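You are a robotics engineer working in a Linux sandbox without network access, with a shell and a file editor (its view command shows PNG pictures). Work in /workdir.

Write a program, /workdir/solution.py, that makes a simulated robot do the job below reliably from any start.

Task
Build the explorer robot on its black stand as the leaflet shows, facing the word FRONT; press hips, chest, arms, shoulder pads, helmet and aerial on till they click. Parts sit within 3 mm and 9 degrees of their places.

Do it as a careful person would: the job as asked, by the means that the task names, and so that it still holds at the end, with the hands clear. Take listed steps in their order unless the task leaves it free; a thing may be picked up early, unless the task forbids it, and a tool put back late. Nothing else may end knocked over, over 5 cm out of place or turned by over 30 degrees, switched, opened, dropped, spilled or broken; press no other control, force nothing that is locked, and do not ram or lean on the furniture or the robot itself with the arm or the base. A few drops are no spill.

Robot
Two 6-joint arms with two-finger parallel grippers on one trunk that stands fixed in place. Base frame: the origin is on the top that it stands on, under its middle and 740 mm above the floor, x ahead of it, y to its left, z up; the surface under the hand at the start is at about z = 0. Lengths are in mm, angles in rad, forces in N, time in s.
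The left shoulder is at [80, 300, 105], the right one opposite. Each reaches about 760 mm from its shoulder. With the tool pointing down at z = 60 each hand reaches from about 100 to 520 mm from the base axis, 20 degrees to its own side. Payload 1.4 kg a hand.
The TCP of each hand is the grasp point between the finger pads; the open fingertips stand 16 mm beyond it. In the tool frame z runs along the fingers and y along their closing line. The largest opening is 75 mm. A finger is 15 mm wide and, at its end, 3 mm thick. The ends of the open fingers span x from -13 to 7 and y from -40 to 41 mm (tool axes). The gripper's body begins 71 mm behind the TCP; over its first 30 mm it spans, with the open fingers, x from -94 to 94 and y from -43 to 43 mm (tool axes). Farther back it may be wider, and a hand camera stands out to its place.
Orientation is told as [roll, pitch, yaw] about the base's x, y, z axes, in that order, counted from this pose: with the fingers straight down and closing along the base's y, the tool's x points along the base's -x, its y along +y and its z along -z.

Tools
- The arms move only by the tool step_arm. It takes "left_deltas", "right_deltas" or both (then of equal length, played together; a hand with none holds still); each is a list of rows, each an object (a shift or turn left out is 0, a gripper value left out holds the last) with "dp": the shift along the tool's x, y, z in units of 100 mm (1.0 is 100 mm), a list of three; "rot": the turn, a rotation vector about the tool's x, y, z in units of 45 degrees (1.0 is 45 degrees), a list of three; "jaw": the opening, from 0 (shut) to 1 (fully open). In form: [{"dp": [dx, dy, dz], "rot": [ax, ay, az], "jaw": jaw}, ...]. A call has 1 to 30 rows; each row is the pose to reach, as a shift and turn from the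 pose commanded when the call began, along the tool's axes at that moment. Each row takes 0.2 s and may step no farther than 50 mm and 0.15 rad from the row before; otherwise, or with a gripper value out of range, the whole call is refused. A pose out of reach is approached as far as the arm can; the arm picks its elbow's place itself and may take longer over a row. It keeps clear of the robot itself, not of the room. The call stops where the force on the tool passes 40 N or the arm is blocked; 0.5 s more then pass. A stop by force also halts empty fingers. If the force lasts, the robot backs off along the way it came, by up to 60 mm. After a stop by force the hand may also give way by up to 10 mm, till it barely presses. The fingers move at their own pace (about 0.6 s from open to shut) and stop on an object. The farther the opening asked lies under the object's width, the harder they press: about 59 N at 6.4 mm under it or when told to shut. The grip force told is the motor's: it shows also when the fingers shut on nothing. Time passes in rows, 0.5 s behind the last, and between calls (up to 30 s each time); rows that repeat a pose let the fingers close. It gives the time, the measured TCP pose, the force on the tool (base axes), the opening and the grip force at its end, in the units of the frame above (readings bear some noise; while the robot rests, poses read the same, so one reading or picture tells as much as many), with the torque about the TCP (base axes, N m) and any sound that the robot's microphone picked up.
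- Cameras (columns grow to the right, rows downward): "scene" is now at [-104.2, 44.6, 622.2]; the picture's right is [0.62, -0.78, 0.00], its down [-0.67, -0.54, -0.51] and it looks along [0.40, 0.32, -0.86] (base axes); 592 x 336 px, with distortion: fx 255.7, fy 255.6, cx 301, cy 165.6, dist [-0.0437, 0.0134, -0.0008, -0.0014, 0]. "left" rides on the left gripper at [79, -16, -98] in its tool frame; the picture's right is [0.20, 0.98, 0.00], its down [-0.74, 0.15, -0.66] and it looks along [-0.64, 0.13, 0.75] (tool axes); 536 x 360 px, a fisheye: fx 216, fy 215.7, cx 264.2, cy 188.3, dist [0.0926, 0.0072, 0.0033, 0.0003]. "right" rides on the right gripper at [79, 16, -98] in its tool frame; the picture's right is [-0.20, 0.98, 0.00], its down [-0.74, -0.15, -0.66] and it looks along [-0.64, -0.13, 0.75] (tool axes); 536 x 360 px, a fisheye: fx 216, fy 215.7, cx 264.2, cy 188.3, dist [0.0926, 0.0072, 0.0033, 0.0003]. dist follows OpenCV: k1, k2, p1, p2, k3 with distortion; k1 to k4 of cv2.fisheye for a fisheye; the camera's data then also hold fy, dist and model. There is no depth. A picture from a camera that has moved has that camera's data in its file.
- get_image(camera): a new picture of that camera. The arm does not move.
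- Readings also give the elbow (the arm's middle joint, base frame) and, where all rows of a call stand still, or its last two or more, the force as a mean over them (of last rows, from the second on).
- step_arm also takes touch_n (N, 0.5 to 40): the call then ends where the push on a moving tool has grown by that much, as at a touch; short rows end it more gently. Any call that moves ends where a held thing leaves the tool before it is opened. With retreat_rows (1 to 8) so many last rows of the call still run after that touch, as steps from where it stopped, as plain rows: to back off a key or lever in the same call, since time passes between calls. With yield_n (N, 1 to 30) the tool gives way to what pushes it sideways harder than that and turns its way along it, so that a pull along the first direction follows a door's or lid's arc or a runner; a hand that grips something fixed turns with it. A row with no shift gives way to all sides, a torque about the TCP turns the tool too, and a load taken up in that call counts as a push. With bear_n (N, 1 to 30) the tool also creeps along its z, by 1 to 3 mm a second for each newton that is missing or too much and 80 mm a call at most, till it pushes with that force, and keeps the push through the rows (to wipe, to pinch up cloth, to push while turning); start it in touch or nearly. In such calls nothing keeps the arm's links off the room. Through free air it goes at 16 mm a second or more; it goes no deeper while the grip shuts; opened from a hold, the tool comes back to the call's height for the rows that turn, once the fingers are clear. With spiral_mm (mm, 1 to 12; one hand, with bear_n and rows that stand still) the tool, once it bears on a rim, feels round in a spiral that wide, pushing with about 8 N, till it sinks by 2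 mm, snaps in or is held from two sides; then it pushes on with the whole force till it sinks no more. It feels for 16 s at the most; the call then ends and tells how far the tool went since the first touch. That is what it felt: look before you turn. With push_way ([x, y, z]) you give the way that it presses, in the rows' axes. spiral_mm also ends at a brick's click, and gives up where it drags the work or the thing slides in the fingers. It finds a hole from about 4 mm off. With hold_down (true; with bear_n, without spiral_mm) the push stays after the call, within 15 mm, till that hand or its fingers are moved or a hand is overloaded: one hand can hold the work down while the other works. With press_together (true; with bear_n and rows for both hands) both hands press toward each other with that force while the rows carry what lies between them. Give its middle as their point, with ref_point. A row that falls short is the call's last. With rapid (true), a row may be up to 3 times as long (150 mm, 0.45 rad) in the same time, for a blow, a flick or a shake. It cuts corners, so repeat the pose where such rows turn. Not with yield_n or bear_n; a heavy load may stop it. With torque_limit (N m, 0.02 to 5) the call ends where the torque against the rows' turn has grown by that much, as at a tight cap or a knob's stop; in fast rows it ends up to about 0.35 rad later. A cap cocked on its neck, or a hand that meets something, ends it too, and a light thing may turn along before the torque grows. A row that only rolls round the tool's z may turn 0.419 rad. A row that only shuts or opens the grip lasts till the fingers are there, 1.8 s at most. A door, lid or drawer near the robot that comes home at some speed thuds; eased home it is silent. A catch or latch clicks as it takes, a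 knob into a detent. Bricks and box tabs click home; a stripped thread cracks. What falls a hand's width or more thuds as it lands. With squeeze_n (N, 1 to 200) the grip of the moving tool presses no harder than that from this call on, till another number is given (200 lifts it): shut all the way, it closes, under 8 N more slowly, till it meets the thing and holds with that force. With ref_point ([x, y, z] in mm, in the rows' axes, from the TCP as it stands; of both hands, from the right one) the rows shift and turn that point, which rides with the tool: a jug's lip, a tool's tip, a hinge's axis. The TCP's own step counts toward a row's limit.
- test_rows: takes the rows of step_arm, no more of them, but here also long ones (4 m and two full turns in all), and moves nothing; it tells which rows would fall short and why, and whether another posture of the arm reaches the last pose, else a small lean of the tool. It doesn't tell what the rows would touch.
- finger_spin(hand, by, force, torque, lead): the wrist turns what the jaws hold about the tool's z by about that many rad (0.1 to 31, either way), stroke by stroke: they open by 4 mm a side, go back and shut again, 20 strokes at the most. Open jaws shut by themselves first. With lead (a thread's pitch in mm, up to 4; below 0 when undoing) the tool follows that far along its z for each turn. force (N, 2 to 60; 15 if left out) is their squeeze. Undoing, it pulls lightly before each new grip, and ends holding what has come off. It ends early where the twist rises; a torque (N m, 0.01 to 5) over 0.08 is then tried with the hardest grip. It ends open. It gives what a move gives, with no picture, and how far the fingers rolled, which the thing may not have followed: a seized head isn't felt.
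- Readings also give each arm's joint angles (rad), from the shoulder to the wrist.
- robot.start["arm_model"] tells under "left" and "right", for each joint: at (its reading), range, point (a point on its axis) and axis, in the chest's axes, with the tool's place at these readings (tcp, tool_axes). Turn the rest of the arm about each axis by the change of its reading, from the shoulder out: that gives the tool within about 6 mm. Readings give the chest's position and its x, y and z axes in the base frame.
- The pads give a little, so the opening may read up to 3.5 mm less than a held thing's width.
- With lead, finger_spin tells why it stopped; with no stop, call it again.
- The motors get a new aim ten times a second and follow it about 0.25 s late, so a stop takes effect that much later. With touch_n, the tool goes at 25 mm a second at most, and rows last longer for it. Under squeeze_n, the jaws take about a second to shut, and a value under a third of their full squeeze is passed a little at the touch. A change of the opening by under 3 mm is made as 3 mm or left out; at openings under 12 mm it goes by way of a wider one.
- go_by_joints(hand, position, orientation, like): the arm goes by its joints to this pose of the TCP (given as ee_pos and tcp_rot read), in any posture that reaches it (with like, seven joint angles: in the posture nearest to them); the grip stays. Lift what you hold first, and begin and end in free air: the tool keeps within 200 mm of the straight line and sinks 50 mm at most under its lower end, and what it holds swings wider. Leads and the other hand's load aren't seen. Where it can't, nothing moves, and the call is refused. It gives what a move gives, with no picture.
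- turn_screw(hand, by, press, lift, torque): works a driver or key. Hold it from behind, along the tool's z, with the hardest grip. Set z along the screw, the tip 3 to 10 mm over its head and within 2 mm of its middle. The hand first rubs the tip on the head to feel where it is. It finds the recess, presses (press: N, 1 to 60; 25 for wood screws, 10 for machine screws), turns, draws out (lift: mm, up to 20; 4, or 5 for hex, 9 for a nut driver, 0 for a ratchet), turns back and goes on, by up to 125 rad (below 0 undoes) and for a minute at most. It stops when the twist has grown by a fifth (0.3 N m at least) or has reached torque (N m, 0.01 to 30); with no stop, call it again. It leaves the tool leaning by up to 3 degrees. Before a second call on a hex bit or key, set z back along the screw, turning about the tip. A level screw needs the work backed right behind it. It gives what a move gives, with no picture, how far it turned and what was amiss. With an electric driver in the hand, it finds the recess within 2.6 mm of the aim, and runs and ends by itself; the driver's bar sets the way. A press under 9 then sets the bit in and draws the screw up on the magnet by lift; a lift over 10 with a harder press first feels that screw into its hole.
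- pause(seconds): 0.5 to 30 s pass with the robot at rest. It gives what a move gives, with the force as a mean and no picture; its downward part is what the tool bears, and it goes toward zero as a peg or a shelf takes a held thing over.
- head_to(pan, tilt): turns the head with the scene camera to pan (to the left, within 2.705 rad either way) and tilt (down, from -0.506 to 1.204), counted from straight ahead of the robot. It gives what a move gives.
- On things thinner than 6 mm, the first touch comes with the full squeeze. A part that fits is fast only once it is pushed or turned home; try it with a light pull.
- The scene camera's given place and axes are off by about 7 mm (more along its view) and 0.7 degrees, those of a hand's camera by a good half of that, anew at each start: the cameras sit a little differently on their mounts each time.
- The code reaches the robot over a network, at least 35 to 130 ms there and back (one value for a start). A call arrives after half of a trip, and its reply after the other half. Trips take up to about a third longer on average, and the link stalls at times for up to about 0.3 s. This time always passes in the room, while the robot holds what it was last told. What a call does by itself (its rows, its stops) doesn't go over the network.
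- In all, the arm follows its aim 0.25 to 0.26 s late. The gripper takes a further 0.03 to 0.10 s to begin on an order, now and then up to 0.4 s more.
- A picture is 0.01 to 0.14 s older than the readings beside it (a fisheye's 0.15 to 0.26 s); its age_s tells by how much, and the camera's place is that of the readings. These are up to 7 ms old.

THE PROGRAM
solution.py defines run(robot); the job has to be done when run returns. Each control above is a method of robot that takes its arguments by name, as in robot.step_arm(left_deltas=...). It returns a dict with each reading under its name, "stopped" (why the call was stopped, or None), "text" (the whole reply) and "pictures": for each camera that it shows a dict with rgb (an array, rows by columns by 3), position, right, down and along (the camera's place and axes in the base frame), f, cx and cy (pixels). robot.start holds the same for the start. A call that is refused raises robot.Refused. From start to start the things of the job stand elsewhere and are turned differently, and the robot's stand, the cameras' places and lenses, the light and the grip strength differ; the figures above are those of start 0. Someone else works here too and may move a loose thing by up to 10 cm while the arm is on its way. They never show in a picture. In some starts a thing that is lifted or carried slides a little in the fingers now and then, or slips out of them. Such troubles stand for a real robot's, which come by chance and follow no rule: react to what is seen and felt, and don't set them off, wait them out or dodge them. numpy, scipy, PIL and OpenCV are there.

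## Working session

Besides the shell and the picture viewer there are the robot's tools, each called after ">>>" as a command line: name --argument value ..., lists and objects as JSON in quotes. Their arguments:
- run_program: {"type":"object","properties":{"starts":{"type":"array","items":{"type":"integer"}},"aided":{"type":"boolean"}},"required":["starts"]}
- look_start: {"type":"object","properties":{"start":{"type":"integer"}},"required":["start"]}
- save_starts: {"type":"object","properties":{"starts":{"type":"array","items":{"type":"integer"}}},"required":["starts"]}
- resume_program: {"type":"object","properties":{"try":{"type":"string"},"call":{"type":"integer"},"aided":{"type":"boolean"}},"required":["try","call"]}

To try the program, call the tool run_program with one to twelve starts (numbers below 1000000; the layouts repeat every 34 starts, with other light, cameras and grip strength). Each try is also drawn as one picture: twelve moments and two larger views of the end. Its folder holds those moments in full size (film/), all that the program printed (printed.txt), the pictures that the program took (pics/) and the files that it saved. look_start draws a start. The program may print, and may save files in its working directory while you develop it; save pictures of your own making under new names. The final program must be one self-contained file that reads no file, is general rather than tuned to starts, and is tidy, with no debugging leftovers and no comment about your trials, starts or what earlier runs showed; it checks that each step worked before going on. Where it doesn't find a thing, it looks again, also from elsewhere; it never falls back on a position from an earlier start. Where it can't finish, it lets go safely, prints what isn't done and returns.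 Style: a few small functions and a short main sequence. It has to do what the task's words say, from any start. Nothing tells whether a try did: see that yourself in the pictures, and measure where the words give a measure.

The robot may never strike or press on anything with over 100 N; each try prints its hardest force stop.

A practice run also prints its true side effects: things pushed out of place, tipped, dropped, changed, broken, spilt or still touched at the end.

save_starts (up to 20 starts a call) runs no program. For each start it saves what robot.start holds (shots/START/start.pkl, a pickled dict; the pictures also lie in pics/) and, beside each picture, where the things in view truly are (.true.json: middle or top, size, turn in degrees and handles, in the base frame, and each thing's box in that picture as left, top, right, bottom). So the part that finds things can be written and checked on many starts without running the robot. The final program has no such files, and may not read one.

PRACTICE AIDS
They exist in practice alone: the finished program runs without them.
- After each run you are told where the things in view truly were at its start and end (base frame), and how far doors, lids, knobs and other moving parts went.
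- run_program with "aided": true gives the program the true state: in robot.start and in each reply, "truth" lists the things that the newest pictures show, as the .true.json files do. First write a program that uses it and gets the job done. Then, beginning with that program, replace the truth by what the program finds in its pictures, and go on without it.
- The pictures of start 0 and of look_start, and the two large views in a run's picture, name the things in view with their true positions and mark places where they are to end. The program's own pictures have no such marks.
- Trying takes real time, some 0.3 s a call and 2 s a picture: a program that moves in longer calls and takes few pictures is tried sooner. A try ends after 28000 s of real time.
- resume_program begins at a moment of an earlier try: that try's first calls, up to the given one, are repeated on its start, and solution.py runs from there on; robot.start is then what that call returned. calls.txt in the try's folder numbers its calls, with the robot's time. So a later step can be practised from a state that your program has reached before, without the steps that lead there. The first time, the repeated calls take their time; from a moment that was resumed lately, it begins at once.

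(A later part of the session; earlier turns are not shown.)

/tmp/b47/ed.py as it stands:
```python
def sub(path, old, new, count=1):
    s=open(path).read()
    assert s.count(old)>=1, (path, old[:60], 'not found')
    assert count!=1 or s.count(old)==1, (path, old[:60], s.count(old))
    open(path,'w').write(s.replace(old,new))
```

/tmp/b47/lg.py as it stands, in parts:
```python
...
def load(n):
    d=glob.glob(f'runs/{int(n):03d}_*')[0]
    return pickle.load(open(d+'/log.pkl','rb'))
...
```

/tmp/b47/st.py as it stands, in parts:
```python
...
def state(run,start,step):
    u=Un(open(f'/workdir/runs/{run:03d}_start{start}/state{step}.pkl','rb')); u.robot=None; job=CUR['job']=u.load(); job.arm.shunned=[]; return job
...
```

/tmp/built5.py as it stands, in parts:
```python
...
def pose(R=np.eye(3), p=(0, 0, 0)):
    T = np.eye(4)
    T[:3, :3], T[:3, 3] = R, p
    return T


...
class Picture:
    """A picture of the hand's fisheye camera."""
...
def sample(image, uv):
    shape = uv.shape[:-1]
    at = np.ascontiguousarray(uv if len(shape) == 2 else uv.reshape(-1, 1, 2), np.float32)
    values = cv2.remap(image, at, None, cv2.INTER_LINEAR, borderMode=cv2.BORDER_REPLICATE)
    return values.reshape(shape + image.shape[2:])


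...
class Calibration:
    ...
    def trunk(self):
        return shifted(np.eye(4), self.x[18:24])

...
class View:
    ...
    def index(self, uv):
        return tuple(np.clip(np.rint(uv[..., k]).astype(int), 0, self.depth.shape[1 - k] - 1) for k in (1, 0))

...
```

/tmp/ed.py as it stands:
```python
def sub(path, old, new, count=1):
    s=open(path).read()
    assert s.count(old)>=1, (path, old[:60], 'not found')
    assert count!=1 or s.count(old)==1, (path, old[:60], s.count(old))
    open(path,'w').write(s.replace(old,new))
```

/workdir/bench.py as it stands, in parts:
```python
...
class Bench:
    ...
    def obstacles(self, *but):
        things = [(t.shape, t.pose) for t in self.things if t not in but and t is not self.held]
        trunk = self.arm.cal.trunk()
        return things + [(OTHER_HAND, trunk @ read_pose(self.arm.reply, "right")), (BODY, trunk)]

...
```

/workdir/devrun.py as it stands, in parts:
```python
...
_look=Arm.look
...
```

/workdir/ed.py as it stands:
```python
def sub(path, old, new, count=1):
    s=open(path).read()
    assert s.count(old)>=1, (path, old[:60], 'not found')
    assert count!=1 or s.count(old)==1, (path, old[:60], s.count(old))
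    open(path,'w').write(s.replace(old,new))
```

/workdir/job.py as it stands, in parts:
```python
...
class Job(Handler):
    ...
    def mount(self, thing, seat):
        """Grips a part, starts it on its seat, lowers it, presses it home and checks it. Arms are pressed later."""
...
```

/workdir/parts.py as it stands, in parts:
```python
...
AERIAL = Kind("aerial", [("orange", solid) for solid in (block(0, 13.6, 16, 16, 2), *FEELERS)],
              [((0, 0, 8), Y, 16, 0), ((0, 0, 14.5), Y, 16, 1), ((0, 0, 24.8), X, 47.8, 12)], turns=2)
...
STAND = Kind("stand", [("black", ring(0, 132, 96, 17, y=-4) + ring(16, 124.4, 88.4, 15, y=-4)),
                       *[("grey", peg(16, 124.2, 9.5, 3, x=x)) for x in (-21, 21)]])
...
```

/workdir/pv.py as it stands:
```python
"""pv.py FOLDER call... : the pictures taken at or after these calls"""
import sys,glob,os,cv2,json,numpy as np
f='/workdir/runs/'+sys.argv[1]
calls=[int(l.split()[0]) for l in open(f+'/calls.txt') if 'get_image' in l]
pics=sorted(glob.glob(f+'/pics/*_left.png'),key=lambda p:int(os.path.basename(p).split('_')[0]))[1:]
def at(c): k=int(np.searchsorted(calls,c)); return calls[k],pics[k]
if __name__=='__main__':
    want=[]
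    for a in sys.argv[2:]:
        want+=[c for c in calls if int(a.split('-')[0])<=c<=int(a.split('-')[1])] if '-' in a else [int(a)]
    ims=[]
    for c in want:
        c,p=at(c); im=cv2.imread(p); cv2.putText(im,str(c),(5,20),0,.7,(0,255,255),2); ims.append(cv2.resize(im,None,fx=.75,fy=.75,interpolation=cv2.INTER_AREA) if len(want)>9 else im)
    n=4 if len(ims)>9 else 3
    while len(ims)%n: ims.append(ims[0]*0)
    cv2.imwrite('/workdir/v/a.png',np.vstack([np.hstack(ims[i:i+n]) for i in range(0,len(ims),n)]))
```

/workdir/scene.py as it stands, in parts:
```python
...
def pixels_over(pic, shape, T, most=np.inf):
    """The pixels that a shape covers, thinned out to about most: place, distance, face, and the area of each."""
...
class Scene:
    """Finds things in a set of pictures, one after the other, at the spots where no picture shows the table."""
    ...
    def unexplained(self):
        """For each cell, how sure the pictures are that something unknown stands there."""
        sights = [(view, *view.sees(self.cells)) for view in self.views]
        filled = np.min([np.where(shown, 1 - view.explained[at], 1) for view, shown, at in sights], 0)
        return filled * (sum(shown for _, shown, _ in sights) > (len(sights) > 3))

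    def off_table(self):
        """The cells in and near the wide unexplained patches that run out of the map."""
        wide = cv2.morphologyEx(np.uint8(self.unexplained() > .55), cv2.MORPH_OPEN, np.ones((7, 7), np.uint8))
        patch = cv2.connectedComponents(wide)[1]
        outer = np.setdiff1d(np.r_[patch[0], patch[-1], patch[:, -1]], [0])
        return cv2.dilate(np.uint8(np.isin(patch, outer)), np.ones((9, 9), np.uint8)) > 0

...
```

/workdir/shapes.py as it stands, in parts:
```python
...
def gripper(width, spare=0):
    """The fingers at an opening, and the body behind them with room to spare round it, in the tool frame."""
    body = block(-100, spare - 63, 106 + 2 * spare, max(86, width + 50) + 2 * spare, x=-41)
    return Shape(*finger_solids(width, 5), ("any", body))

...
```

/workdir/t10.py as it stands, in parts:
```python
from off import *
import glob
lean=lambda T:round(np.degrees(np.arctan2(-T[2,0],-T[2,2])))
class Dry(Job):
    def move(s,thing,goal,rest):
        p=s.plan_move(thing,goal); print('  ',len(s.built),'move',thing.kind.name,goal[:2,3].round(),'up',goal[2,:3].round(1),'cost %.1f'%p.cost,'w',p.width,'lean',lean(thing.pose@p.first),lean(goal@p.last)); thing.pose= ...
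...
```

```bash
cd /workdir && cat fit.py parts.py
```

```text
from shapes import *

# ---------------------------------------------------------------- fitting a shape to the edges in pictures

LEVEL = np.eye(6)[[0, 1, 5]]  # the shifts and the turn of a thing on the table
STANDING = np.diag([1e-2, 1e-2, 1e4, 1e7, 1e7, 3.0])
LEANING = np.diag([1e-2, 1e-2, 3, 300, 300, 3.0])

def edge_points(shape, T, pic, spacing):
    """Points, so many pixels apart, on the edges that face the camera: places, the edges' ways and a face of each."""
    facing = shape.planes @ (inv(T) @ pic.pose[:, 3]) > 0
    _, _, f, g = shape.edges.T
    sharp = np.einsum("ij,ij->i", shape.planes[f, :3], shape.planes[g, :3]) < .9
    a, b, f, _ = shape.edges[(facing[f] != facing[g]) | (facing[f] & sharp)].T
    corners = pic.project(apply(T, shape.points))
    count = np.minimum(np.linalg.norm(corners[a] - corners[b], axis=1) / spacing + .65, 60).astype(int)
    part = (np.arange(count.sum()) - np.repeat(np.cumsum(count) - count, count) + .5) / np.repeat(count, count)
    a, b, f = (np.repeat(v, count) for v in (a, b, f))
    edges = shape.points[b] - shape.points[a]
    return apply(T, shape.points[a] + edges * part[:, None]), unit(edges) @ T[:3, :3].T, f

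class Outline:
    """Points on the edges of a shape that a picture can show, each with the paints expected on its two sides."""

    def __init__(self, shape, T, pic, others=(), spacing=3.0):
        eye, shape = pic.pose[:3, 3], pic.own or shape
        P, along, edge_face = edge_points(shape, T, pic, spacing)
        ray, far = unit(P - eye), np.linalg.norm(P - eye, axis=1)
        side = unit(np.cross(ray, along) + 1e-9)
        rays = unit(np.vstack([ray - side * .002, ray + side * .002]))
        reach, face = shape.cast(T, eye, rays)
        paint, own = np.where(reach < np.inf, shape.paint[face], ANY), reach < np.inf
        for other, U in [*others, *pic.blockers]:
            d, k = other.cast(U, eye, rays)
            paint, own, reach = np.where(d < reach, other.paint[k], paint), own & (reach <= d), np.minimum(d, reach)
        reach, face, paint, own = (v.reshape(2, -1) for v in (reach, face, paint, own))
        mine = own & (shape.solid[face] == shape.solid[edge_face])
        seen = mine.any(0) & (mine | (reach > far * .985)).all(0)
        flush = own.all(0) & (paint[0] == paint[1]) & (shape.planes[face, :3].prod(0).sum(1) > .9)
        uv = pic.project(P)
        keep = seen & ~flush & pic.shows(uv)
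        self.pic, self.points, self.uv, self.paint = pic, P[keep], uv[keep], paint[:, keep]
        step, across = (pic.project(P + way * .1)[keep] - self.uv for way in (along, side))
        normal = unit(step[:, ::-1] * [1, -1] + 1e-12)
        gain = (across * normal).sum(1)[:, None] * 10
        self.normal, self.slope = normal * np.sign(gain), side[keep] * np.abs(gain)
        self.weight = np.where(self.paint[0] == self.paint[1], .3, 1.0)

    def motion(self, pivot):
        """Pixels that each edge point moves across its edge for a shift, and a turn about pivot, of the shape."""
        return np.hstack([self.slope, np.cross(self.points - pivot, self.slope)])

    def profile(self, reach):
        """How well the picture shows each edge, and how steeply its colour changes, at half pixels across it."""
        n = int(2 * reach)
        uv = self.uv[:, None] + self.normal[:, None] * np.arange(-n - 5, n + 6)[:, None] / 2
        along = self.normal[:, None, ::-1] * [1, -1]
        c = sum(sample(self.pic.rgb, uv + k * along) for k in (-1, 0, 1)) / 3
        cut = lambda v, k: v[:, 5 + k:v.shape[1] - 5 + k]
        level = np.sqrt(cut(c, 0).sum(-1) + 30) * .8
        fine, wide = (np.linalg.norm(cut(c, k) - cut(c, -k), axis=-1) / level for k in (2, 5))
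        beside = sum(cut(np.pad(fine, ((0, 0), (5, 5)), "edge"), k) for k in (-2, 2))
        strong = np.minimum(fine, wide) * np.clip(2 * fine / (beside + 1e-3), 0, 1.5) ** 2
        score = strong / (strong + 1.5)
        if self.pic.tints is not None:
            tints = sample(self.pic.tints, uv)
            for k, way in ((0, -4), (1, 4)):
                mine, facing = self.paint[k, :, None], self.paint[1 - k, :, None]
                like = likeness(cut(tints, way), np.where(mine == ANY, facing, mine))
                score *= np.where(mine == ANY, 1 - .5 * like * (facing != ANY), np.minimum(.15 + 1.4 * like, 1))
        return score, fine * level

    def misses(self, reach):
        """Pixels from each edge point to the edge that the picture shows, and how far that can be trusted."""
        score, steep = self.profile(reach + .5)
        offsets = (np.arange(1, steep.shape[1] - 1) - steep.shape[1] // 2) / 2
        value = score[:, 1:-1] * (steep[:, 1:-1] >= steep[:, :-2]) * (steep[:, 1:-1] > steep[:, 2:])
        i, k = np.arange(len(steep)), (value / (1 + (offsets / reach) ** 2)).argmax(1)
        before, peak, after = (steep[i, k + j] for j in range(3))
        crest = np.clip((after - before) / (2 * peak - before - after + 1e-6), -1, 1) / 4
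        return offsets[k] + crest, value[i, k] * self.weight

def search(shape, T, pics, axes, spans, others=(), pivot=None, steps=7):
    """The best pose on a lattice about T; axes are the six-vectors of shift and turn along which it spans."""
    pivot = apply(T, shape.middle) if pivot is None else pivot
    lattice = np.stack(np.meshgrid(*[np.linspace(-span, span, 2 * steps + 1) for span in spans]), -1)
    lattice = lattice.reshape(-1, len(spans)) @ axes
    total = np.zeros(len(lattice))
    for pic in pics:
        line = Outline(shape, T, pic, others, 4.0)
        if len(line.uv):
            offset = np.rint(2 * line.motion(pivot) @ lattice.T).astype(int)
            n = min(np.abs(offset).max() + 1, 120)
            score = line.profile(n / 2)[0]
            width = int(n / steps / 2) * 2 + 1
            score = cv2.blur(cv2.dilate(score, np.ones((1, width), np.uint8)), (width, 1))
            total += line.weight @ np.take_along_axis(score, np.clip(offset, -n, n) + n, 1)
    return moved(T, lattice[total.argmax()], pivot)

def refine(shape, T, pics, info, others=(), about=np.zeros(3)):
    """Fits the edges; info (6 by 6) ties the shape's point about, and its axes, to where they are.

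    Gives the pose, the share of edges found and their number."""
    anchor = T @ pose(p=about)
    for reach in (3, 2, 1.5, 1.5):
        pivot, lines = apply(T, about), [Outline(shape, T, pic, others) for pic in pics]
        terms = [(line.motion(pivot), *line.misses(reach), line.weight) for line in lines if len(line.uv)]
        J, e, trust, full = map(np.concatenate, zip((np.zeros((0, 6)), [], [], []), *terms))
        d, off = np.zeros(6), difference(anchor, T @ pose(p=about))
        for scale in (reach / 2, reach / 3, reach / 3):
            W = trust / (1 + ((e - J @ d) / scale) ** 2) ** 2
            d = np.linalg.solve(J.T * W @ J + info, J.T * W @ e + info @ off)
        T = moved(T, d, pivot)
    return T, float(W.sum() / (full.sum() + 3)), float(full.sum())

def locate(shape, T, pic, point, others=()):
    """Like refine, for an upright shape that may seem some millimetres off across the line of sight to a point."""
    ray, tie = unit(point - pic.pose[:3, 3]), np.diag([10, 10, 30, 1e7, 1e7, 1e3])
    side = unit(np.cross(ray, Z))
    far = search(shape, T, [pic], np.pad([side, np.cross(side, ray)], ((0, 0), (0, 3))), (4, 4), others)
    near, far = (refine(shape, U, [pic], tie, others) for U in (T, far))
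    return far if far[1] > 1.25 * near[1] else near
from fit import *

# ---------------------------------------------------------------- the kit: its parts and the leaflet's steps

class Kind:
    """A sort of part: its shape, and where it can be gripped as (point, closing axis, width, drawback).

    It looks the same in so many turns about z; it meets its peg at the height mouth, and best at the angle lean."""

    def __init__(self, name, solids, grips=(), turns=1, mouth=0, lean=0):
        self.name, self.shape, self.grips, self.turns = name, Shape(*solids), grips, turns
        self.mouth, self.round = np.array([0, 0, mouth]), turns > 4
        self.lean = moved(np.eye(4), np.r_[0, 0, 0, 0, lean, 0], self.mouth)
        self.spins = [pose(rz(2 * np.pi * k / turns)) for k in range(turns)]
        self.paints = np.setdiff1d(self.shape.paint, [HOLE])

    @cached_property
    def inside(self):
        """Points that fill the part."""
        points = np.random.default_rng(0).uniform(self.shape.low, self.shape.high, (20000, 3))
        return points[self.shape.gap(np.eye(4), points) < 0]

    @cached_property
    def skin(self):
        """Points just under its surface."""
        points = np.random.default_rng(0).uniform(self.shape.low, self.shape.high, (40000, 3))
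        return points[np.abs(self.shape.gap(np.eye(4), points) + .5) < .5][:900]

    @cached_property
    def centre(self):
        return self.inside.mean(0) * ([0, 0, 1] if self.round else 1)

    def yaws(self, rest, step):
        """The turns, so many degrees apart, in which it looks different when it rests thus."""
        return np.radians(np.arange(0, 360 / (self.turns if rest[2, 2] > .99 else 1), step))

    def tilted(self, T, axis):
        """The part, resting at T, tilted about an axis by most of what would tip it over."""
        poses = [moved(T, np.r_[0 * Z, axis * a], apply(T, self.centre)) for a in np.radians(range(0, 72, 3))]
        rises = [-self.shape.bottom(U) for U in poses]
        k = int(.75 * np.argmax(np.diff(rises, append=-9) < 0))
        return lifted(poses[k], rises[k])

    @cached_property
    def rests(self):
        """The poses in which it can lie on the table, each with how far it may tip from there."""
        shape, centre, found = self.shape, self.centre, []
        for normal in ConvexHull(shape.points).equations[:, :3]:
            R = Rot.align_vectors([-Z], [normal])[0].as_matrix()
            points = (shape.points - centre) @ R.T
            height = -points[:, 2].min()
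            foot = ConvexHull(points[points[:, 2] < .4 - height, :2], qhull_options="QJ")
            lean = -foot.equations[:, 2].max() / height
            if lean > .02:
                found.append((-lean, len(found), pose(R, (0, 0, height) - R @ centre * Z)))
        rests = []
        for lean, _, T in sorted(found):
            if all(T[2, :3] @ S[:3, :3] @ U[2, :3] < .965 for U, _ in rests for S in self.spins):
                rests.append((T, -lean))
        return rests

class Thing:
    """A thing of some kind, where it is thought to be."""

    def __init__(self, kind, T):
        self.kind, self.shape, self.pose = kind, kind.shape, T

    @property
    def middle(self):
        return apply(self.pose, self.shape.middle)

    @property
    def upright(self):
        return self.pose[2, 2] > .97

    @property
    def freedom(self):
        """How firmly a fit is held to the thing's pose: one that lies, or stands in a hole, may lean."""
        return STANDING if self.upright and self.pose[2, 3] < 2 else LEANING

def socket(z, width):
    return "hole", block(z, z + .05, width, width)

def bore(z, width, **at):
    return "hole", rod(z, z + .05, width, **at)

def arm_kind(name, side):
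    x = side * 18.2
    solids = [("white", block(63, 75, 17, 16.6, x=side * .5)), ("white", block(18, 75, 18, 18, 1.4, x=x)),
              ("white", block(0, 18, 20, 45, 3.3, x=x, y=-11.5)), ("grey", block(0, 22, 20, 20, 2.6, x=x, y=-44)),
              socket(75, 7.9), bore(22, 8.6, x=x, y=-44)]
    grips = [((side * 6, 0, 68), Y, 18, 0), ((x, 0, 62), Y, 18, 1), ((side * 9.6, 0, 69), X, 35, 1),
             ((x, 0, 40), Y, 18, 4)]
    return Kind(name, solids, grips, mouth=63, lean=-side * .06)

KNEE = [(side * width / 2, y, z) for z, width, out in ((24, 9, -15), (33, 17.5, -20.6), (43.6, 12.4, -15.7))
        for y in (out, -11.5) for side in (-1, 1)]
SHOULDERS = [("grey", solid) for side in (-1, 1)
             for solid in (block(14, 30, 19, 20, x=side * 36.8), peg(30, 53.7, 7.1, 2.4, x=side * 39))]
FEELERS = [[(side * x, y, z) for x, z in ((8.2, 7.6), (5.6, 10), (23.9, 24.8), (21.3, 27.4)) for y in (-2.1, 2.1)]
           for side in (-1, 1)]
CLOTH = Shape(("green", [(x, y, z) for y in (-.5, .5) for x, z in ((4, 63), (4, 86), (32, 74.5))]))
RACK_HOLES = np.array([(0, -32, 4), (0, 32, 4)])

BOOT = Kind("boot", [("purple", block(0, 8.8, 28, 44, 3, y=-4) + ring(16, 24, 26, 2.5, y=1)),
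                     ("grey", block(0, 4.8, 22, 9.3, 2, y=-29.4) + ring(8.8, 22, 3.2, 1.5, y=-27.8)), socket(16, 10.3)],
            [((0, 0, 7), X, 28, 0), ((0, -8, 6), Y, 52, 8)])
SHIN = Kind("shin", [("white", ring(0, 28, 29, 4) + ring(15.5, 28, 31, 4, y=1) + ring(44, 22.3, 23.4, 3.2)),
                     ("purple", KNEE), socket(44, 10.3)],
            [((0, 0, 14), X, 28, 0), ((0, 1, 12), Y, 31, 6)])
THIGH = Kind("thigh", [("grey", ring(0, 22, 22, 4) + ring(18, 26, 26, 4) + ring(36, 22, 22, 4)), socket(36, 10.3)],
             [((0, 0, 18), X, 26, 0), ((0, 0, 18), Y, 26, 0)], turns=4)
HIPS = Kind("hips", [("white", block(0, 12, 68, 28, 4) + ring(20, 58.5, 26.4, 4)), ("white", peg(20, 50, 11.6, 2.5)),
                     ("orange", block(2, 16.5, 15.6, 6, y=-14.6))],
            [((0, -1.8, 10), Y, 31.6, 0), ((0, 0, 33), X, 11.6, 1), ((0, 0, 33), Y, 11.6, 1)])
WAIST = Kind("waist", [("black", ring(0, 30, 22, 4) + ring(8, 34, 26, 4) + ring(16, 30, 22, 4)), socket(16, 12.3)],
             [((0, 0, 8), X, 34, 0), ((0, 0, 8), Y, 26, 0)], turns=2)
CHEST = Kind("chest", [("purple", ring(0, 45.5, 30, 4) + ring(26, 60, 36, 5, y=-1) + ring(46, 56, 30, 5)),
                       ("grey", peg(46, 58, 9.6, 2.4)), ("white", block(20, 35.5, 23.5, 6, y=-18.1)),
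                       ("grey", block(6, 12, 24, 28, y=30)), ("grey", peg(12, 24.5, 7.2, 2.5, y=32.3)), *SHOULDERS],
             [((0, -2, 30), Y, 38, 0), ((0, 0, 55), X, 9.6, 3), ((0, 0, 55), Y, 9.6, 3), ((38, 0, 24), Y, 20, 6),
              ((-38, 0, 24), Y, 20, 6), ((0, 34, 9), X, 24, 6), ((0, 0, 5), X, 51, 8)])
RIGHT_ARM, LEFT_ARM = arm_kind("right arm", -1), arm_kind("left arm", 1)
LEFT_FIST = np.array([18.2, -44, 11])
PAD = Kind("shoulder pad", [("orange", block(0, 10, 20, 28, 3) + ring(16, 14.3, 18.5, 3))],
           [((0, 0, 7), X, 20, 0), ((0, 0, 7), Y, 28, 0), ((0, 0, 10.5), X, 20, 8), ((0, 0, 12), X, 20, 12)], turns=2)
BACKPACK = Kind("backpack", [("grey", block(0, 22, 59, 24, 4)), bore(22, 16.8, x=18), bore(22, 16.8, x=-18)],
                [((0, 0, 14), X, 59, 0), ((0, 0, 14), Y, 24, 0), ((0, 6, 16), X, 59, 1), ((0, 9, 18), X, 59, 4)],
                turns=2)
TANK = Kind("tank", [("blue", disc(0, 13.5) + rod(1.3, 36.2, 16) + disc(42.2, 9.2)), ("grey", rod(42.2, 46, 5))],
            [((0, 0, 32), X, 16, 0), ((0, 0, 23), Z, 46, 6)], turns=24)
HELMET = Kind("helmet", [("white", ring(0, 24.3, 24.3, 4.3) + block(8, 23, 32, 30, 4.7) + ring(30, 22.4, 22.4, 4.4)),
                         ("white", peg(30, 38.4, 6.1, 2)), ("visor", block(11.2, 20, 22, 5, y=-14.6))],
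              [((0, 0, 15), X, 32, 0), ((0, -1, 15), Y, 32, 0),
               ((0, 0, 15), unit(X + Y), 37.2, 4), ((0, 0, 15), unit(X - Y), 37.2, 4)])
AERIAL = Kind("aerial", [("orange", solid) for solid in (block(0, 13.6, 16, 16, 2), *FEELERS)],
              [((0, 0, 8), Y, 16, 0), ((0, 0, 14.5), Y, 16, 1), ((0, 0, 24.8), X, 47.8, 12)], turns=2)
FLAG = Kind("flag", [("grey", rod(0, 88, 8)), *CLOTH.solids],
            [((0, 0, 76), rz(a) @ Y, 8, 6 * abs(a)) for a in np.radians(range(-30, 31, 10))]
            + [((0, 0, 30), rz(a) @ Y, 8, 2) for a in np.radians(range(0, 180, 30))]
            + [((0, y, z), X, 8, 3) for y in (-2, 2) for z in (32, 44)])
LANTERN = Kind("lantern", [("black", rod(0, 26.7, 7.8)), ("yellow", rod(26.7, 44, 14)),
                           ("yellow", disc(44, 14) + rod(52.4, 57, 22))],
               [((0, 0, 36), X, 14, 1), ((0, 0, 55), X, 22, 0)], turns=24)
STAND = Kind("stand", [("black", ring(0, 132, 96, 17, y=-4) + ring(16, 124.4, 88.4, 15, y=-4)),
                       *[("grey", peg(16, 124.2, 9.5, 3, x=x)) for x in (-21, 21)]])
LEAFLET = Kind("leaflet", [("white", [(x, y, z) for x in (-210, 210)
                                      for y, z in ((-96, 0), (96, 0), (50, 265), (45, 265))])])
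RACK = Kind("rack", [("black", block(0, 20, 28, 96, 3)), bore(20, 9.4, y=32), bore(20, 9.4, y=-32)], turns=2)

# The leaflet's steps: the part's kind, the step whose part carries it (None: the stand), its seat on that,
# how far above the seat it begins to engage, and whether it clicks.
Step = namedtuple("Step", "kind support offset entry click")
STEPS = [Step(*step) for step in (
    (BOOT, None, (-21, 0, 16), 108, False), (BOOT, None, (21, 0, 16), 108, False),
    (SHIN, None, (-21, 0, 32), 92, False), (SHIN, None, (21, 0, 32), 92, False),
    (THIGH, None, (-21, 0, 76), 48, False), (THIGH, None, (21, 0, 76), 48, False),
    (HIPS, None, (0, 0, 112.5), 11.7, True), (WAIST, 6, (0, 0, 19.6), 30.4, False), (CHEST, 6, (0, 0, 36), 14, True),
    (RIGHT_ARM, 8, (-39, 0, -32), 22.7, True), (LEFT_ARM, 8, (39, 0, -32), 22.7, True),
    (PAD, 8, (-39, 0, 43), 10.7, True), (PAD, 8, (39, 0, 43), 10.7, True),
    (BACKPACK, 8, (0, 32.3, 12), 12.5, False), (TANK, 13, (-18, 0, 6), 16, False), (TANK, 13, (18, 0, 6), 16, False),
    (HELMET, 8, (0, 0, 46), 12, True), (AERIAL, 16, (0, 0, 30), 8.4, True),
    (LANTERN, 10, (18.2, -44, 4), 18, False), (FLAG, 9, (-18.2, -44, 4), 18, False))]

def first_step(kind, start=0):
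    return [step.kind for step in STEPS].index(kind, start)
```

```bash
cd /workdir && cat > off.py <<'EOF'
"""pictures of a run without log, posed with a job state"""
from st import *
import json
from PIL import Image
def shot(job,folder,call,width=None):
    b=f'/workdir/runs/{folder}/pics/{call:03d}_left'
    d=json.load(open(b+'.json')); d['rgb']=np.array(Image.open(b+'.png').convert('RGB'))
    arm=job.arm; pic=Picture(d); pic.q=ik(pic.pose@inv(arm.cal.mount0)); pic.push=np.zeros(6)
    # finger opening from the picture: darkest fit
    best=None
    for w in (5,40,75) if width is None else (width,):
        v=copy.copy(pic); v.pose=arm.cal.mount()
        uv=pixels_over(v,gripper(w+1),np.eye(4),2000)[0]
        dark=np.mean(sample(pic.rgb,uv).sum(1)<170)
        if best is None or dark>best[0]: best=(dark,w)
    pic.width=best[1]
    arm.snap=lambda: pic
    return _look(arm)
from devrun import _look
def calls_of(folder,a,b):
    return [c for c in (int(l.split()[0]) for l in open(f'/workdir/runs/{folder}/calls.txt') if 'get_image' in l) if a<=c<=b]
EOF
cat > t200.py <<'EOF'
from off import *
import scene as S
job=state(68,210926,17); F='067_start210926'
job.things=[t for t in job.things if t.kind is not AERIAL]
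cs=calls_of(F,915,943); print(cs)
pics=[shot(job,F,c) for c in cs]
print([(p.width,bool(p.grid)) for p in pics])
sc=Scene(pics,job.obstacles())
u=sc.unexplained(); o=sc.off_table()
im=np.dstack([u*255,u*255,u*255]).astype(np.uint8); im[o]=im[o]//2+np.array([0,0,100],np.uint8)
im=cv2.resize(im,None,fx=3,fy=3,interpolation=cv2.INTER_NEAREST)
cv2.circle(im,(int(403),int(797+210)),20,(0,255,0),1)
cv2.imwrite('v/a.png',im[::-1])
print(job.arm.cal.trunk()[:3,3], job.all(STAND)[0].pose[:3,3])
EOF
python3 t200.py; cat shapes.py | sed -n 1,140p
```

```text
[917, 919, 921, 923, 925, 927, 929, 931, 933, 935, 937, 939, 941, 943]
from calib import *

# ---------------------------------------------------------------- paints and shapes

# Each paint's tint on an upright face (log red/green, log blue/green and log brightness, against the mat's colour),
# and how far hue and brightness stray from that.
TINTS = {"white": (0, -.03, .3, .07, .4), "grey": (-.04, -.02, -.15, .07, .35), "black": (-.03, .02, -.85, .08, .35),
         "purple": (.44, .7, -.2, .2, .6), "orange": (.52, -.58, -.25, .17, .6), "blue": (-.68, .19, -.3, .16, .6),
         "yellow": (.14, -.92, 0, .18, .6), "green": (-.27, -.56, -.25, .13, .6), "mat": (-.32, -.09, -.7, .07, .5),
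         "wood": (.13, -.22, -.05, .055, .6), "visor": (-.5, .2, -.6, .3, .5), "hole": (0, 0, -1.3, .3, .6),
         "any": (0, 0, 0, 9, 9)}
PAINTS, PALETTE = list(TINTS), np.float32(list(TINTS.values()))
MAT, WOOD, HOLE, ANY = (PAINTS.index(name) for name in ("mat", "wood", "hole", "any"))

def likeness(tints, paint, rise=None):
    """From 0 to 1, how like a paint the tints are; rise is the upward part of the face's normal, if known."""
    p = PALETTE[paint]
    shade = tints[..., 2] - p[..., 2] - .55 * (.5 if rise is None else rise)
    d = ((tints[..., 0] - p[..., 0]) ** 2 + (tints[..., 1] - p[..., 1]) ** 2) / p[..., 3] ** 2
    return (1 + (d + (shade / p[..., 4]) ** 2 * (.3 if rise is None else 1)) / 6) ** -2

def bareness(tints):
    """How like the bare mat or table the tints are."""
    return np.maximum(likeness(tints, MAT, 1), likeness(tints, WOOD, 1))

def tint(pic, mat_colour):
    """Gives a picture its tints, which do not depend on the light's colour and strength."""
    logs = np.log(cv2.GaussianBlur(pic.rgb, (0, 0), .7) / mat_colour * [.7, 1, .9] + .08)
    red, blue = logs[..., 0] - logs[..., 1], logs[..., 2] - logs[..., 1]
    red = np.where(pic.rgb[..., 0] > 245, np.maximum(red, np.minimum(-.6 * blue, .13)), red)
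    pic.tints = np.dstack([red, blue, logs.mean(-1)]).astype(np.float32)

def ring(z, wx, wy, c=0.0, x=0.0, y=0.0):
    """Corners of a level rectangle, cut off by c."""
    a, b = wx / 2, wy / 2
    corners = [(a - c, b), (a, b - c)] if c else [(a, b)]
    return [(x + i * u, y + j * v, z) for u, v in corners for i in (-1, 1) for j in (-1, 1)]

def disc(z, d, x=0.0, y=0.0):
    return [(x + d / 2 * np.cos(a), y + d / 2 * np.sin(a), z) for a in np.arange(16) * np.pi / 8]

def block(z0, z1, *size, **at):
    return ring(z0, *size, **at) + ring(z1, *size, **at)

def rod(z0, z1, d, **at):
    return disc(z0, d, **at) + disc(z1, d, **at)

def peg(z0, z1, w, tip, **at):
    return block(z0, z1 - tip, w, w, **at) + ring(z1, w - 2 * tip * .6, w - 2 * tip * .6, **at)

class Shape:
    """A union of painted convex solids."""

    def __init__(self, *solids):
        self.solids = solids
        self.points = np.vstack([p for _, p in solids]).astype(float)
        planes, first, paint, edges, start = [], [], [], [], 0
        for name, points in solids:
            hull = ConvexHull(points)
            alike = (np.abs(hull.equations[:, None] - hull.equations) < [.02, .02, .02, .3]).all(-1)
            faces, face = np.unique(alike.argmax(1), return_inverse=True)
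            for i, corners in enumerate(hull.simplices):
                for k, j in enumerate(hull.neighbors[i]):
                    if face[i] < face[j]:
                        edges.append([*np.delete(corners, k) + start, face[i] + len(planes), face[j] + len(planes)])
            first.append(len(planes))
            planes += list(hull.equations[faces])
            paint += [PAINTS.index(name)] * len(faces)
            start += len(points)
        self.planes, self.first, self.paint, self.edges = map(np.array, (planes, first, paint, edges))
        self.solid = np.searchsorted(self.first, np.arange(len(planes)), "right") - 1
        self.low, self.high = self.points.min(0), self.points.max(0)
        ends = self.points[self.edges[:, :2]]
        dots = np.vstack([np.linspace(a, b, int(np.linalg.norm(b - a) / 7) + 2) for a, b in ends])
        self.dots = dots[np.unique(np.rint(dots / 3), axis=0, return_index=True)[1]]
        self.middle, self.radius = (self.low + self.high) / 2, np.linalg.norm(self.high - self.low) / 2

    def bottom(self, T):
        """The height of its lowest point when it stands at T."""
        return apply(T, self.points)[:, 2].min()

    def cast(self, T, origin, rays):
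        """Distance along each ray to the shape standing at T (inf for a miss), and the face that it meets."""
        o, r = (origin - T[:3, 3]) @ T[:3, :3], rays @ T[:3, :3]
        reach, face = np.full(len(r), np.inf), np.zeros(len(r), int)
        v = self.middle - o
        near = np.nonzero(v @ v - np.maximum(r @ v, 0) ** 2 < self.radius ** 2)[0]
        if len(near):
            slope = (r[near] @ self.planes[:, :3].T).astype(np.float32) + np.float32(1e-9)
            t = -(self.planes[:, :3] @ o + self.planes[:, 3]).astype(np.float32) / slope
            enter = np.where(slope < 0, t, -np.inf)
            a = np.maximum.reduceat(enter, self.first, 1)
            a[(a > np.minimum.reduceat(np.where(slope > 0, t, np.inf), self.first, 1)) | (a < 0)] = np.inf
            reach[near] = a.min(1)
            face[near] = np.where(self.solid == a.argmin(1)[:, None], enter, -np.inf).argmax(1)
        return reach, face

    def gap(self, T, points):
        """How far points lie outside the shape (at least); below zero inside."""
        local = (points - T[:3, 3]) @ T[:3, :3]
        return np.maximum.reduceat(local @ self.planes[:, :3].T + self.planes[:, 3], self.first, -1).min(-1)

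# ---------------------------------------------------------------- the robot's own shapes

# Cuts through a finger, from its tip up: z, least and greatest x, gap to the pad's plane, and thickness.
FINGER = [(14.7, -3.8, 6.3, .1, 2.6), (8.7, -11, 6.1, .3, 3.8), (-6.3, -23.3, 6, .6, 5.9),
          (-23.3, -33.7, 8.6, .5, 9.1), (-46.3, -51, 9.4, 1.1, 17.4), (-63, -56, 11, 1, 24)]
FINGERTIP, CORNER = np.array([1, 0, 14.7]), np.array([6.3, 0, 14.7])
LENS = pose(np.array([[.203, -.738, -.643], [.979, .153, .133], [0, -.657, .754]]), (79, -16, -98))

def finger_solids(width, count):
    fingers = [[[(x, side * (width / 2 + gap + t), z) for x in (a, b) for t in (0, thick)]
                for z, a, b, gap, thick in FINGER] for side in (-1, 1)]
    return [("any", cuts[k] + cuts[k + 1]) for cuts in fingers for k in range(count)]

@lru_cache(200)
def gripper(width, spare=0):
    """The fingers at an opening, and the body behind them with room to spare round it, in the tool frame."""
    body = block(-100, spare - 63, 106 + 2 * spare, max(86, width + 50) + 2 * spare, x=-41)
    return Shape(*finger_solids(width, 5), ("any", body))

@lru_cache(2)
def wrist(spare):
    """The camera, its bracket and the hand's motor."""
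    return Shape(("any", apply(LENS, np.array(block(-24 - spare, 3 + spare, 24 + 2 * spare, 24 + 2 * spare)))),
                 ("any", block(-135 - spare, spare - 100, 76 + 2 * spare, 30 + 2 * spare, x=34, y=-16)),
                 ("any", rod(-200, -100, 78 + 2 * spare, x=-44)))

WRIST = wrist(0)
OTHER_HAND = Shape(*[(paint, np.array(points) * [1, -1, 1]) for paint, points in gripper(75).solids + WRIST.solids])
BODY = Shape(*[("any", solid) for solid in (
    rod(0, 60, 132, x=60, y=300), rod(60, 165, 148, x=60, y=300), block(0, 4, 76, 216, x=50, y=300),
    rod(0, 165, 180, x=60, y=-300), block(0, 4, 130, 260, x=50, y=-300), rod(0, 600, 120, x=-12, y=-8))])Traceback (most recent call last):
  File "/workdir/t200.py", line 6, in <module>
    pics=[shot(job,F,c) for c in cs]
          ~~~~^^^^^^^^^
  File "/workdir/off.py", line 7, in shot
    d=json.load(open(b+'.json')); d['rgb']=np.array(Image.open(b+'.png').convert('RGB'))
                ~~~~^^^^^^^^^^^
FileNotFoundError: [Errno 2] No such file or directory: '/workdir/runs/067_start210926/pics/937_left.json'
```

```bash
cd /workdir && ls runs/067_start210926/pics | sort -n | sed -n '1,8p'; ls runs/067_start210926/pics | grep png | sort -n | tr '\n' ' ' | cut -c1-4000 | tail -c 1800; grep -c get_image runs/067_start210926/calls.txt;  ls runs/067_start210926/pics | grep -c left.png
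```

```text
000_left.json
000_left.png
000_right.json
000_right.png
000_scene.json
000_scene.png
004_left.json
004_left.png
1_left.png 624_left.png 626_left.png 630_left.png 634_left.png 637_left.png 640_left.png 645_left.png 647_left.png 649_left.png 651_left.png 654_left.png 656_left.png 658_left.png 661_left.png 663_left.png 665_left.png 667_left.png 669_left.png 671_left.png 673_left.png 675_left.png 677_left.png 679_left.png 681_left.png 684_left.png 686_left.png 688_left.png 690_left.png 692_left.png 694_left.png 696_left.png 698_left.png 700_left.png 703_left.png 706_left.png 708_left.png 710_left.png 712_left.png 714_left.png 716_left.png 718_left.png 720_left.png 722_left.png 724_left.png 726_left.png 728_left.png 730_left.png 732_left.png 734_left.png 736_left.png 740_left.png 742_left.png 744_left.png 746_left.png 748_left.png 750_left.png 752_left.png 754_left.png 756_left.png 758_left.png 760_left.png 762_left.png 766_left.png 771_left.png 775_left.png 777_left.png 779_left.png 783_left.png 787_left.png 791_left.png 794_left.png 797_left.png 799_left.png 801_left.png 803_left.png 805_left.png 808_left.png 810_left.png 812_left.png 814_left.png 816_left.png 818_left.png 820_left.png 822_left.png 824_left.png 827_left.png 831_left.png 835_left.png 837_left.png 842_left.png 848_left.png 853_left.png 858_left.png 863_left.png 868_left.png 873_left.png 878_left.png 883_left.png 888_left.png 894_left.png 899_left.png 904_left.png 915_left.png 917_left.png 919_left.png 921_left.png 923_left.png 925_left.png 927_left.png 929_left.png 931_left.png 933_left.png 935_left.png 938_left.png 940_left.png 942_left.png 944_left.png 948_left.png 952_left.png 954_left.png 957_left.png 966_left.png 969_left.png 974_left.png 979_left.png 982_left.png 984_left.png 986_left.png 988_left.png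 990_left.png 992_left.png 994_left.png 996_left.png 998_left.png 1000_left.png 1002_left.png 1004_left.png 1006
416
417
```

```bash
cd /workdir && python3 - <<'EOF'
from ed import sub
sub('off.py',"""    b=f'/workdir/runs/{folder}/pics/{call:03d}_left'
""","""    import glob
    files=sorted(glob.glob(f'/workdir/runs/{folder}/pics/*_left.png'),key=lambda p:int(os.path.basename(p).split('_')[0]))[1:]
    b=files[calls_of(folder,0,1e9).index(call)][:-4]
""")
EOF
python3 t200.py
```

```text
[917, 919, 921, 923, 925, 927, 929, 931, 933, 935, 937, 939, 941, 943]
[(75, True), (75, True), (5, True), (40, True), (40, True), (5, True), (75, True), (5, True), (5, True), (75, True), (5, True), (75, True), (75, True), (75, True)]
[-0.127  8.77  -3.823] [438.954 247.509   0.   ]
```

View /workdir/v/a.png

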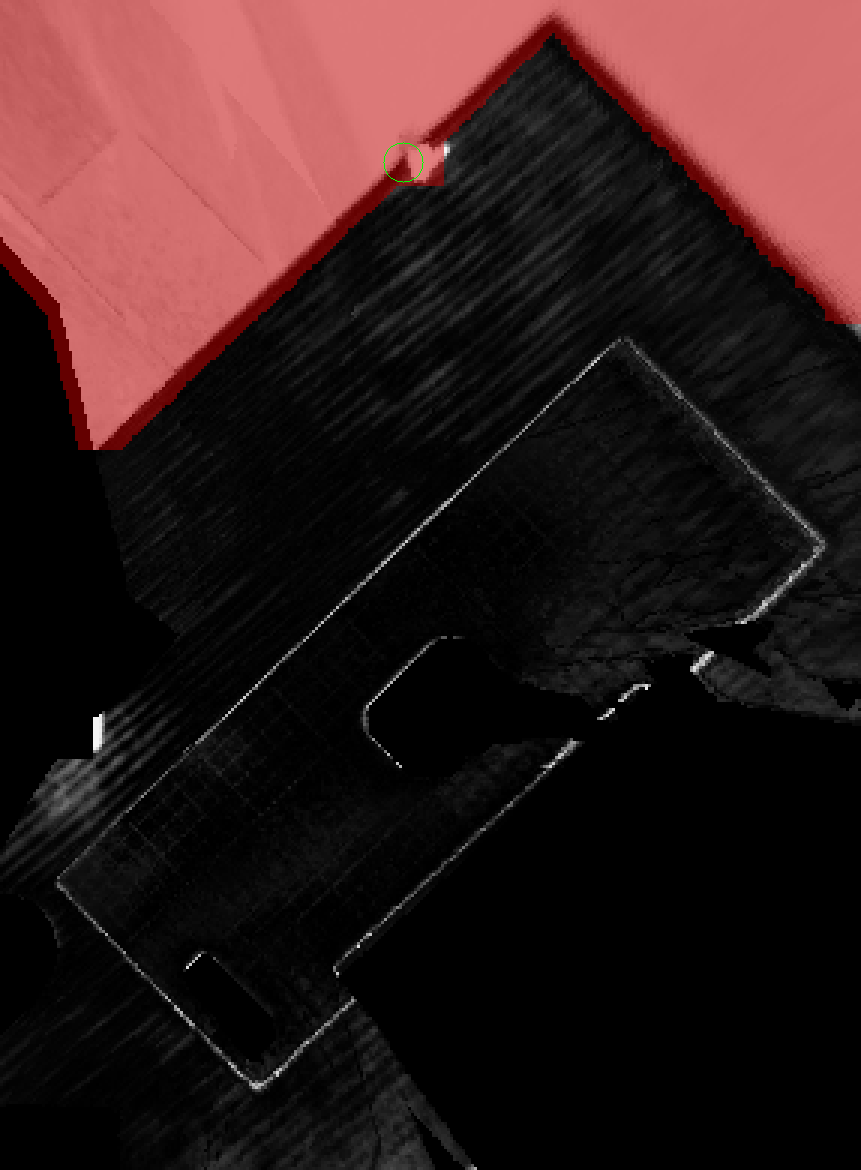

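```bash
cd /workdir && python3 pv.py 067_start210926 672 674 676 678 680 702 704 706 708 728 730 732 734 756 758 760 764 768 772 776 780 784 788 792 796 && sed -n 668,912p runs/067_start210926/calls.txt | awk '{printf "%s:%s:%s ", $1,int($2),substr($4,1,2)}'
```

```text
668:1493:ge 669:1499:st 670:1499:ge 671:1502:st 672:1502:ge 673:1505:st 674:1505:ge 675:1524:st 676:1524:ge 677:1527:st 678:1527:ge 679:1531:st 680:1531:ge 681:1538:st 682:1539:st 683:1539:ge 684:1546:st 685:1546:ge 686:1549:st 687:1550:ge 688:1552:st 689:1552:ge 690:1557:st 691:1557:ge 692:1561:st 693:1561:ge 694:1563:st 695:1564:ge 696:1568:st 697:1568:ge 698:1572:st 699:1572:ge 700:1577:st 701:1577:ge 702:1581:st 703:1581:ge 704:1605:st 705:1605:ge 706:1609:st 707:1610:st 708:1612:st 709:1612:ge 710:1615:st 711:1622:st 712:1626:st 713:1626:ge 714:1628:st 715:1629:st 716:1632:st 717:1632:ge 718:1640:st 719:1641:ge 720:1643:st 721:1644:ge 722:1647:st 723:1649:st 724:1650:st 725:1650:ge 726:1652:st 727:1659:st 728:1663:st 729:1663:ge 730:1665:st 731:1667:st 732:1669:st 733:1669:ge 734:1676:st 735:1678:st 736:1678:ge 737:1687:st 738:1689:st 739:1689:ge 740:1691:st 741:1691:ge 742:1694:st 743:1694:ge 744:1700:st 745:1700:ge 746:1707:st 747:1707:ge 748:1710:st 749:1710:ge 750:1713:st 751:1713:ge 752:1717:st 753:1718:ge 754:1721:st 755:1721:ge 756:1724:st 757:1724:ge 758:1728:st 759:1728:ge 760:1733:st 761:1733:ge 762:1737:st 763:1737:ge 764:1741:st 765:1741:ge 766:1763:st 767:1764:st 768:1764:ge 769:1767:st 770:1768:st 771:1770:st 772:1770:ge 773:1772:st 774:1779:st 775:1782:st 776:1782:ge 777:1784:st 778:1784:ge 779:1789:st 780:1791:st 781:1793:st 782:1794:st 783:1794:ge 784:1799:st 785:1802:st 786:1803:st 787:1804:st 788:1804:ge 789:1809:st 790:1812:st 791:1814:st 792:1815:st 793:1815:ge 794:1820:st 795:1822:st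 796:1824:st 797:1825:st 798:1825:ge 799:1830:st 800:1833:st 801:1835:st 802:1836:st 803:1836:ge 804:1841:st 805:1844:st 806:1845:st 807:1847:st 808:1847:ge 809:1852:st 810:1854:st 811:1856:st 812:1857:st 813:1857:ge 814:1862:st 815:1865:st 816:1866:st 817:1867:st 818:1867:ge 819:1872:st 820:1875:st 821:1876:st 822:1878:st 823:1878:ge 824:1883:st 825:1885:st 826:1887:st 827:1888:st 828:1888:ge 829:1893:st 830:1896:st 831:1897:st 832:1899:st 833:1899:ge 834:1904:st 835:1907:st 836:1908:st 837:1910:st 838:1910:ge 839:1915:st 840:1917:st 841:1919:st 842:1920:st 843:1920:ge 844:1925:st 845:1928:st 846:1929:st 847:1931:st 848:1939:st 849:1940:st 850:1942:st 851:1943:st 852:1945:st 853:1952:st 854:1953:ge 855:1955:st 856:1956:ge 857:1961:st 858:1961:ge 859:1967:st 860:1967:ge 861:1974:st 862:1974:ge 863:1978:st 864:1978:ge 865:1981:st 866:1981:ge 867:1985:st 868:1985:ge 869:1988:st 870:1988:ge 871:1991:st 872:1992:ge 873:1995:st 874:1995:ge 875:2000:st 876:2000:ge 877:2004:st 878:2004:ge 879:2007:st 880:2007:ge 881:2026:st 882:2026:ge 883:2030:st 884:2032:st 885:2033:st 886:2033:ge 887:2035:st 888:2043:st 889:2044:st 890:2044:ge 891:2046:st 892:2046:ge 893:2051:st 894:2054:st 895:2054:ge 896:2056:st 897:2058:st 898:2059:st 899:2060:st 900:2061:st 901:2062:st 902:2063:st 903:2065:st 904:2065:ge 905:2077:st 906:2082:st 907:2082:ge 908:2084:st 909:2085:st 910:2087:st 911:2088:st 912:2088:ge 
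```

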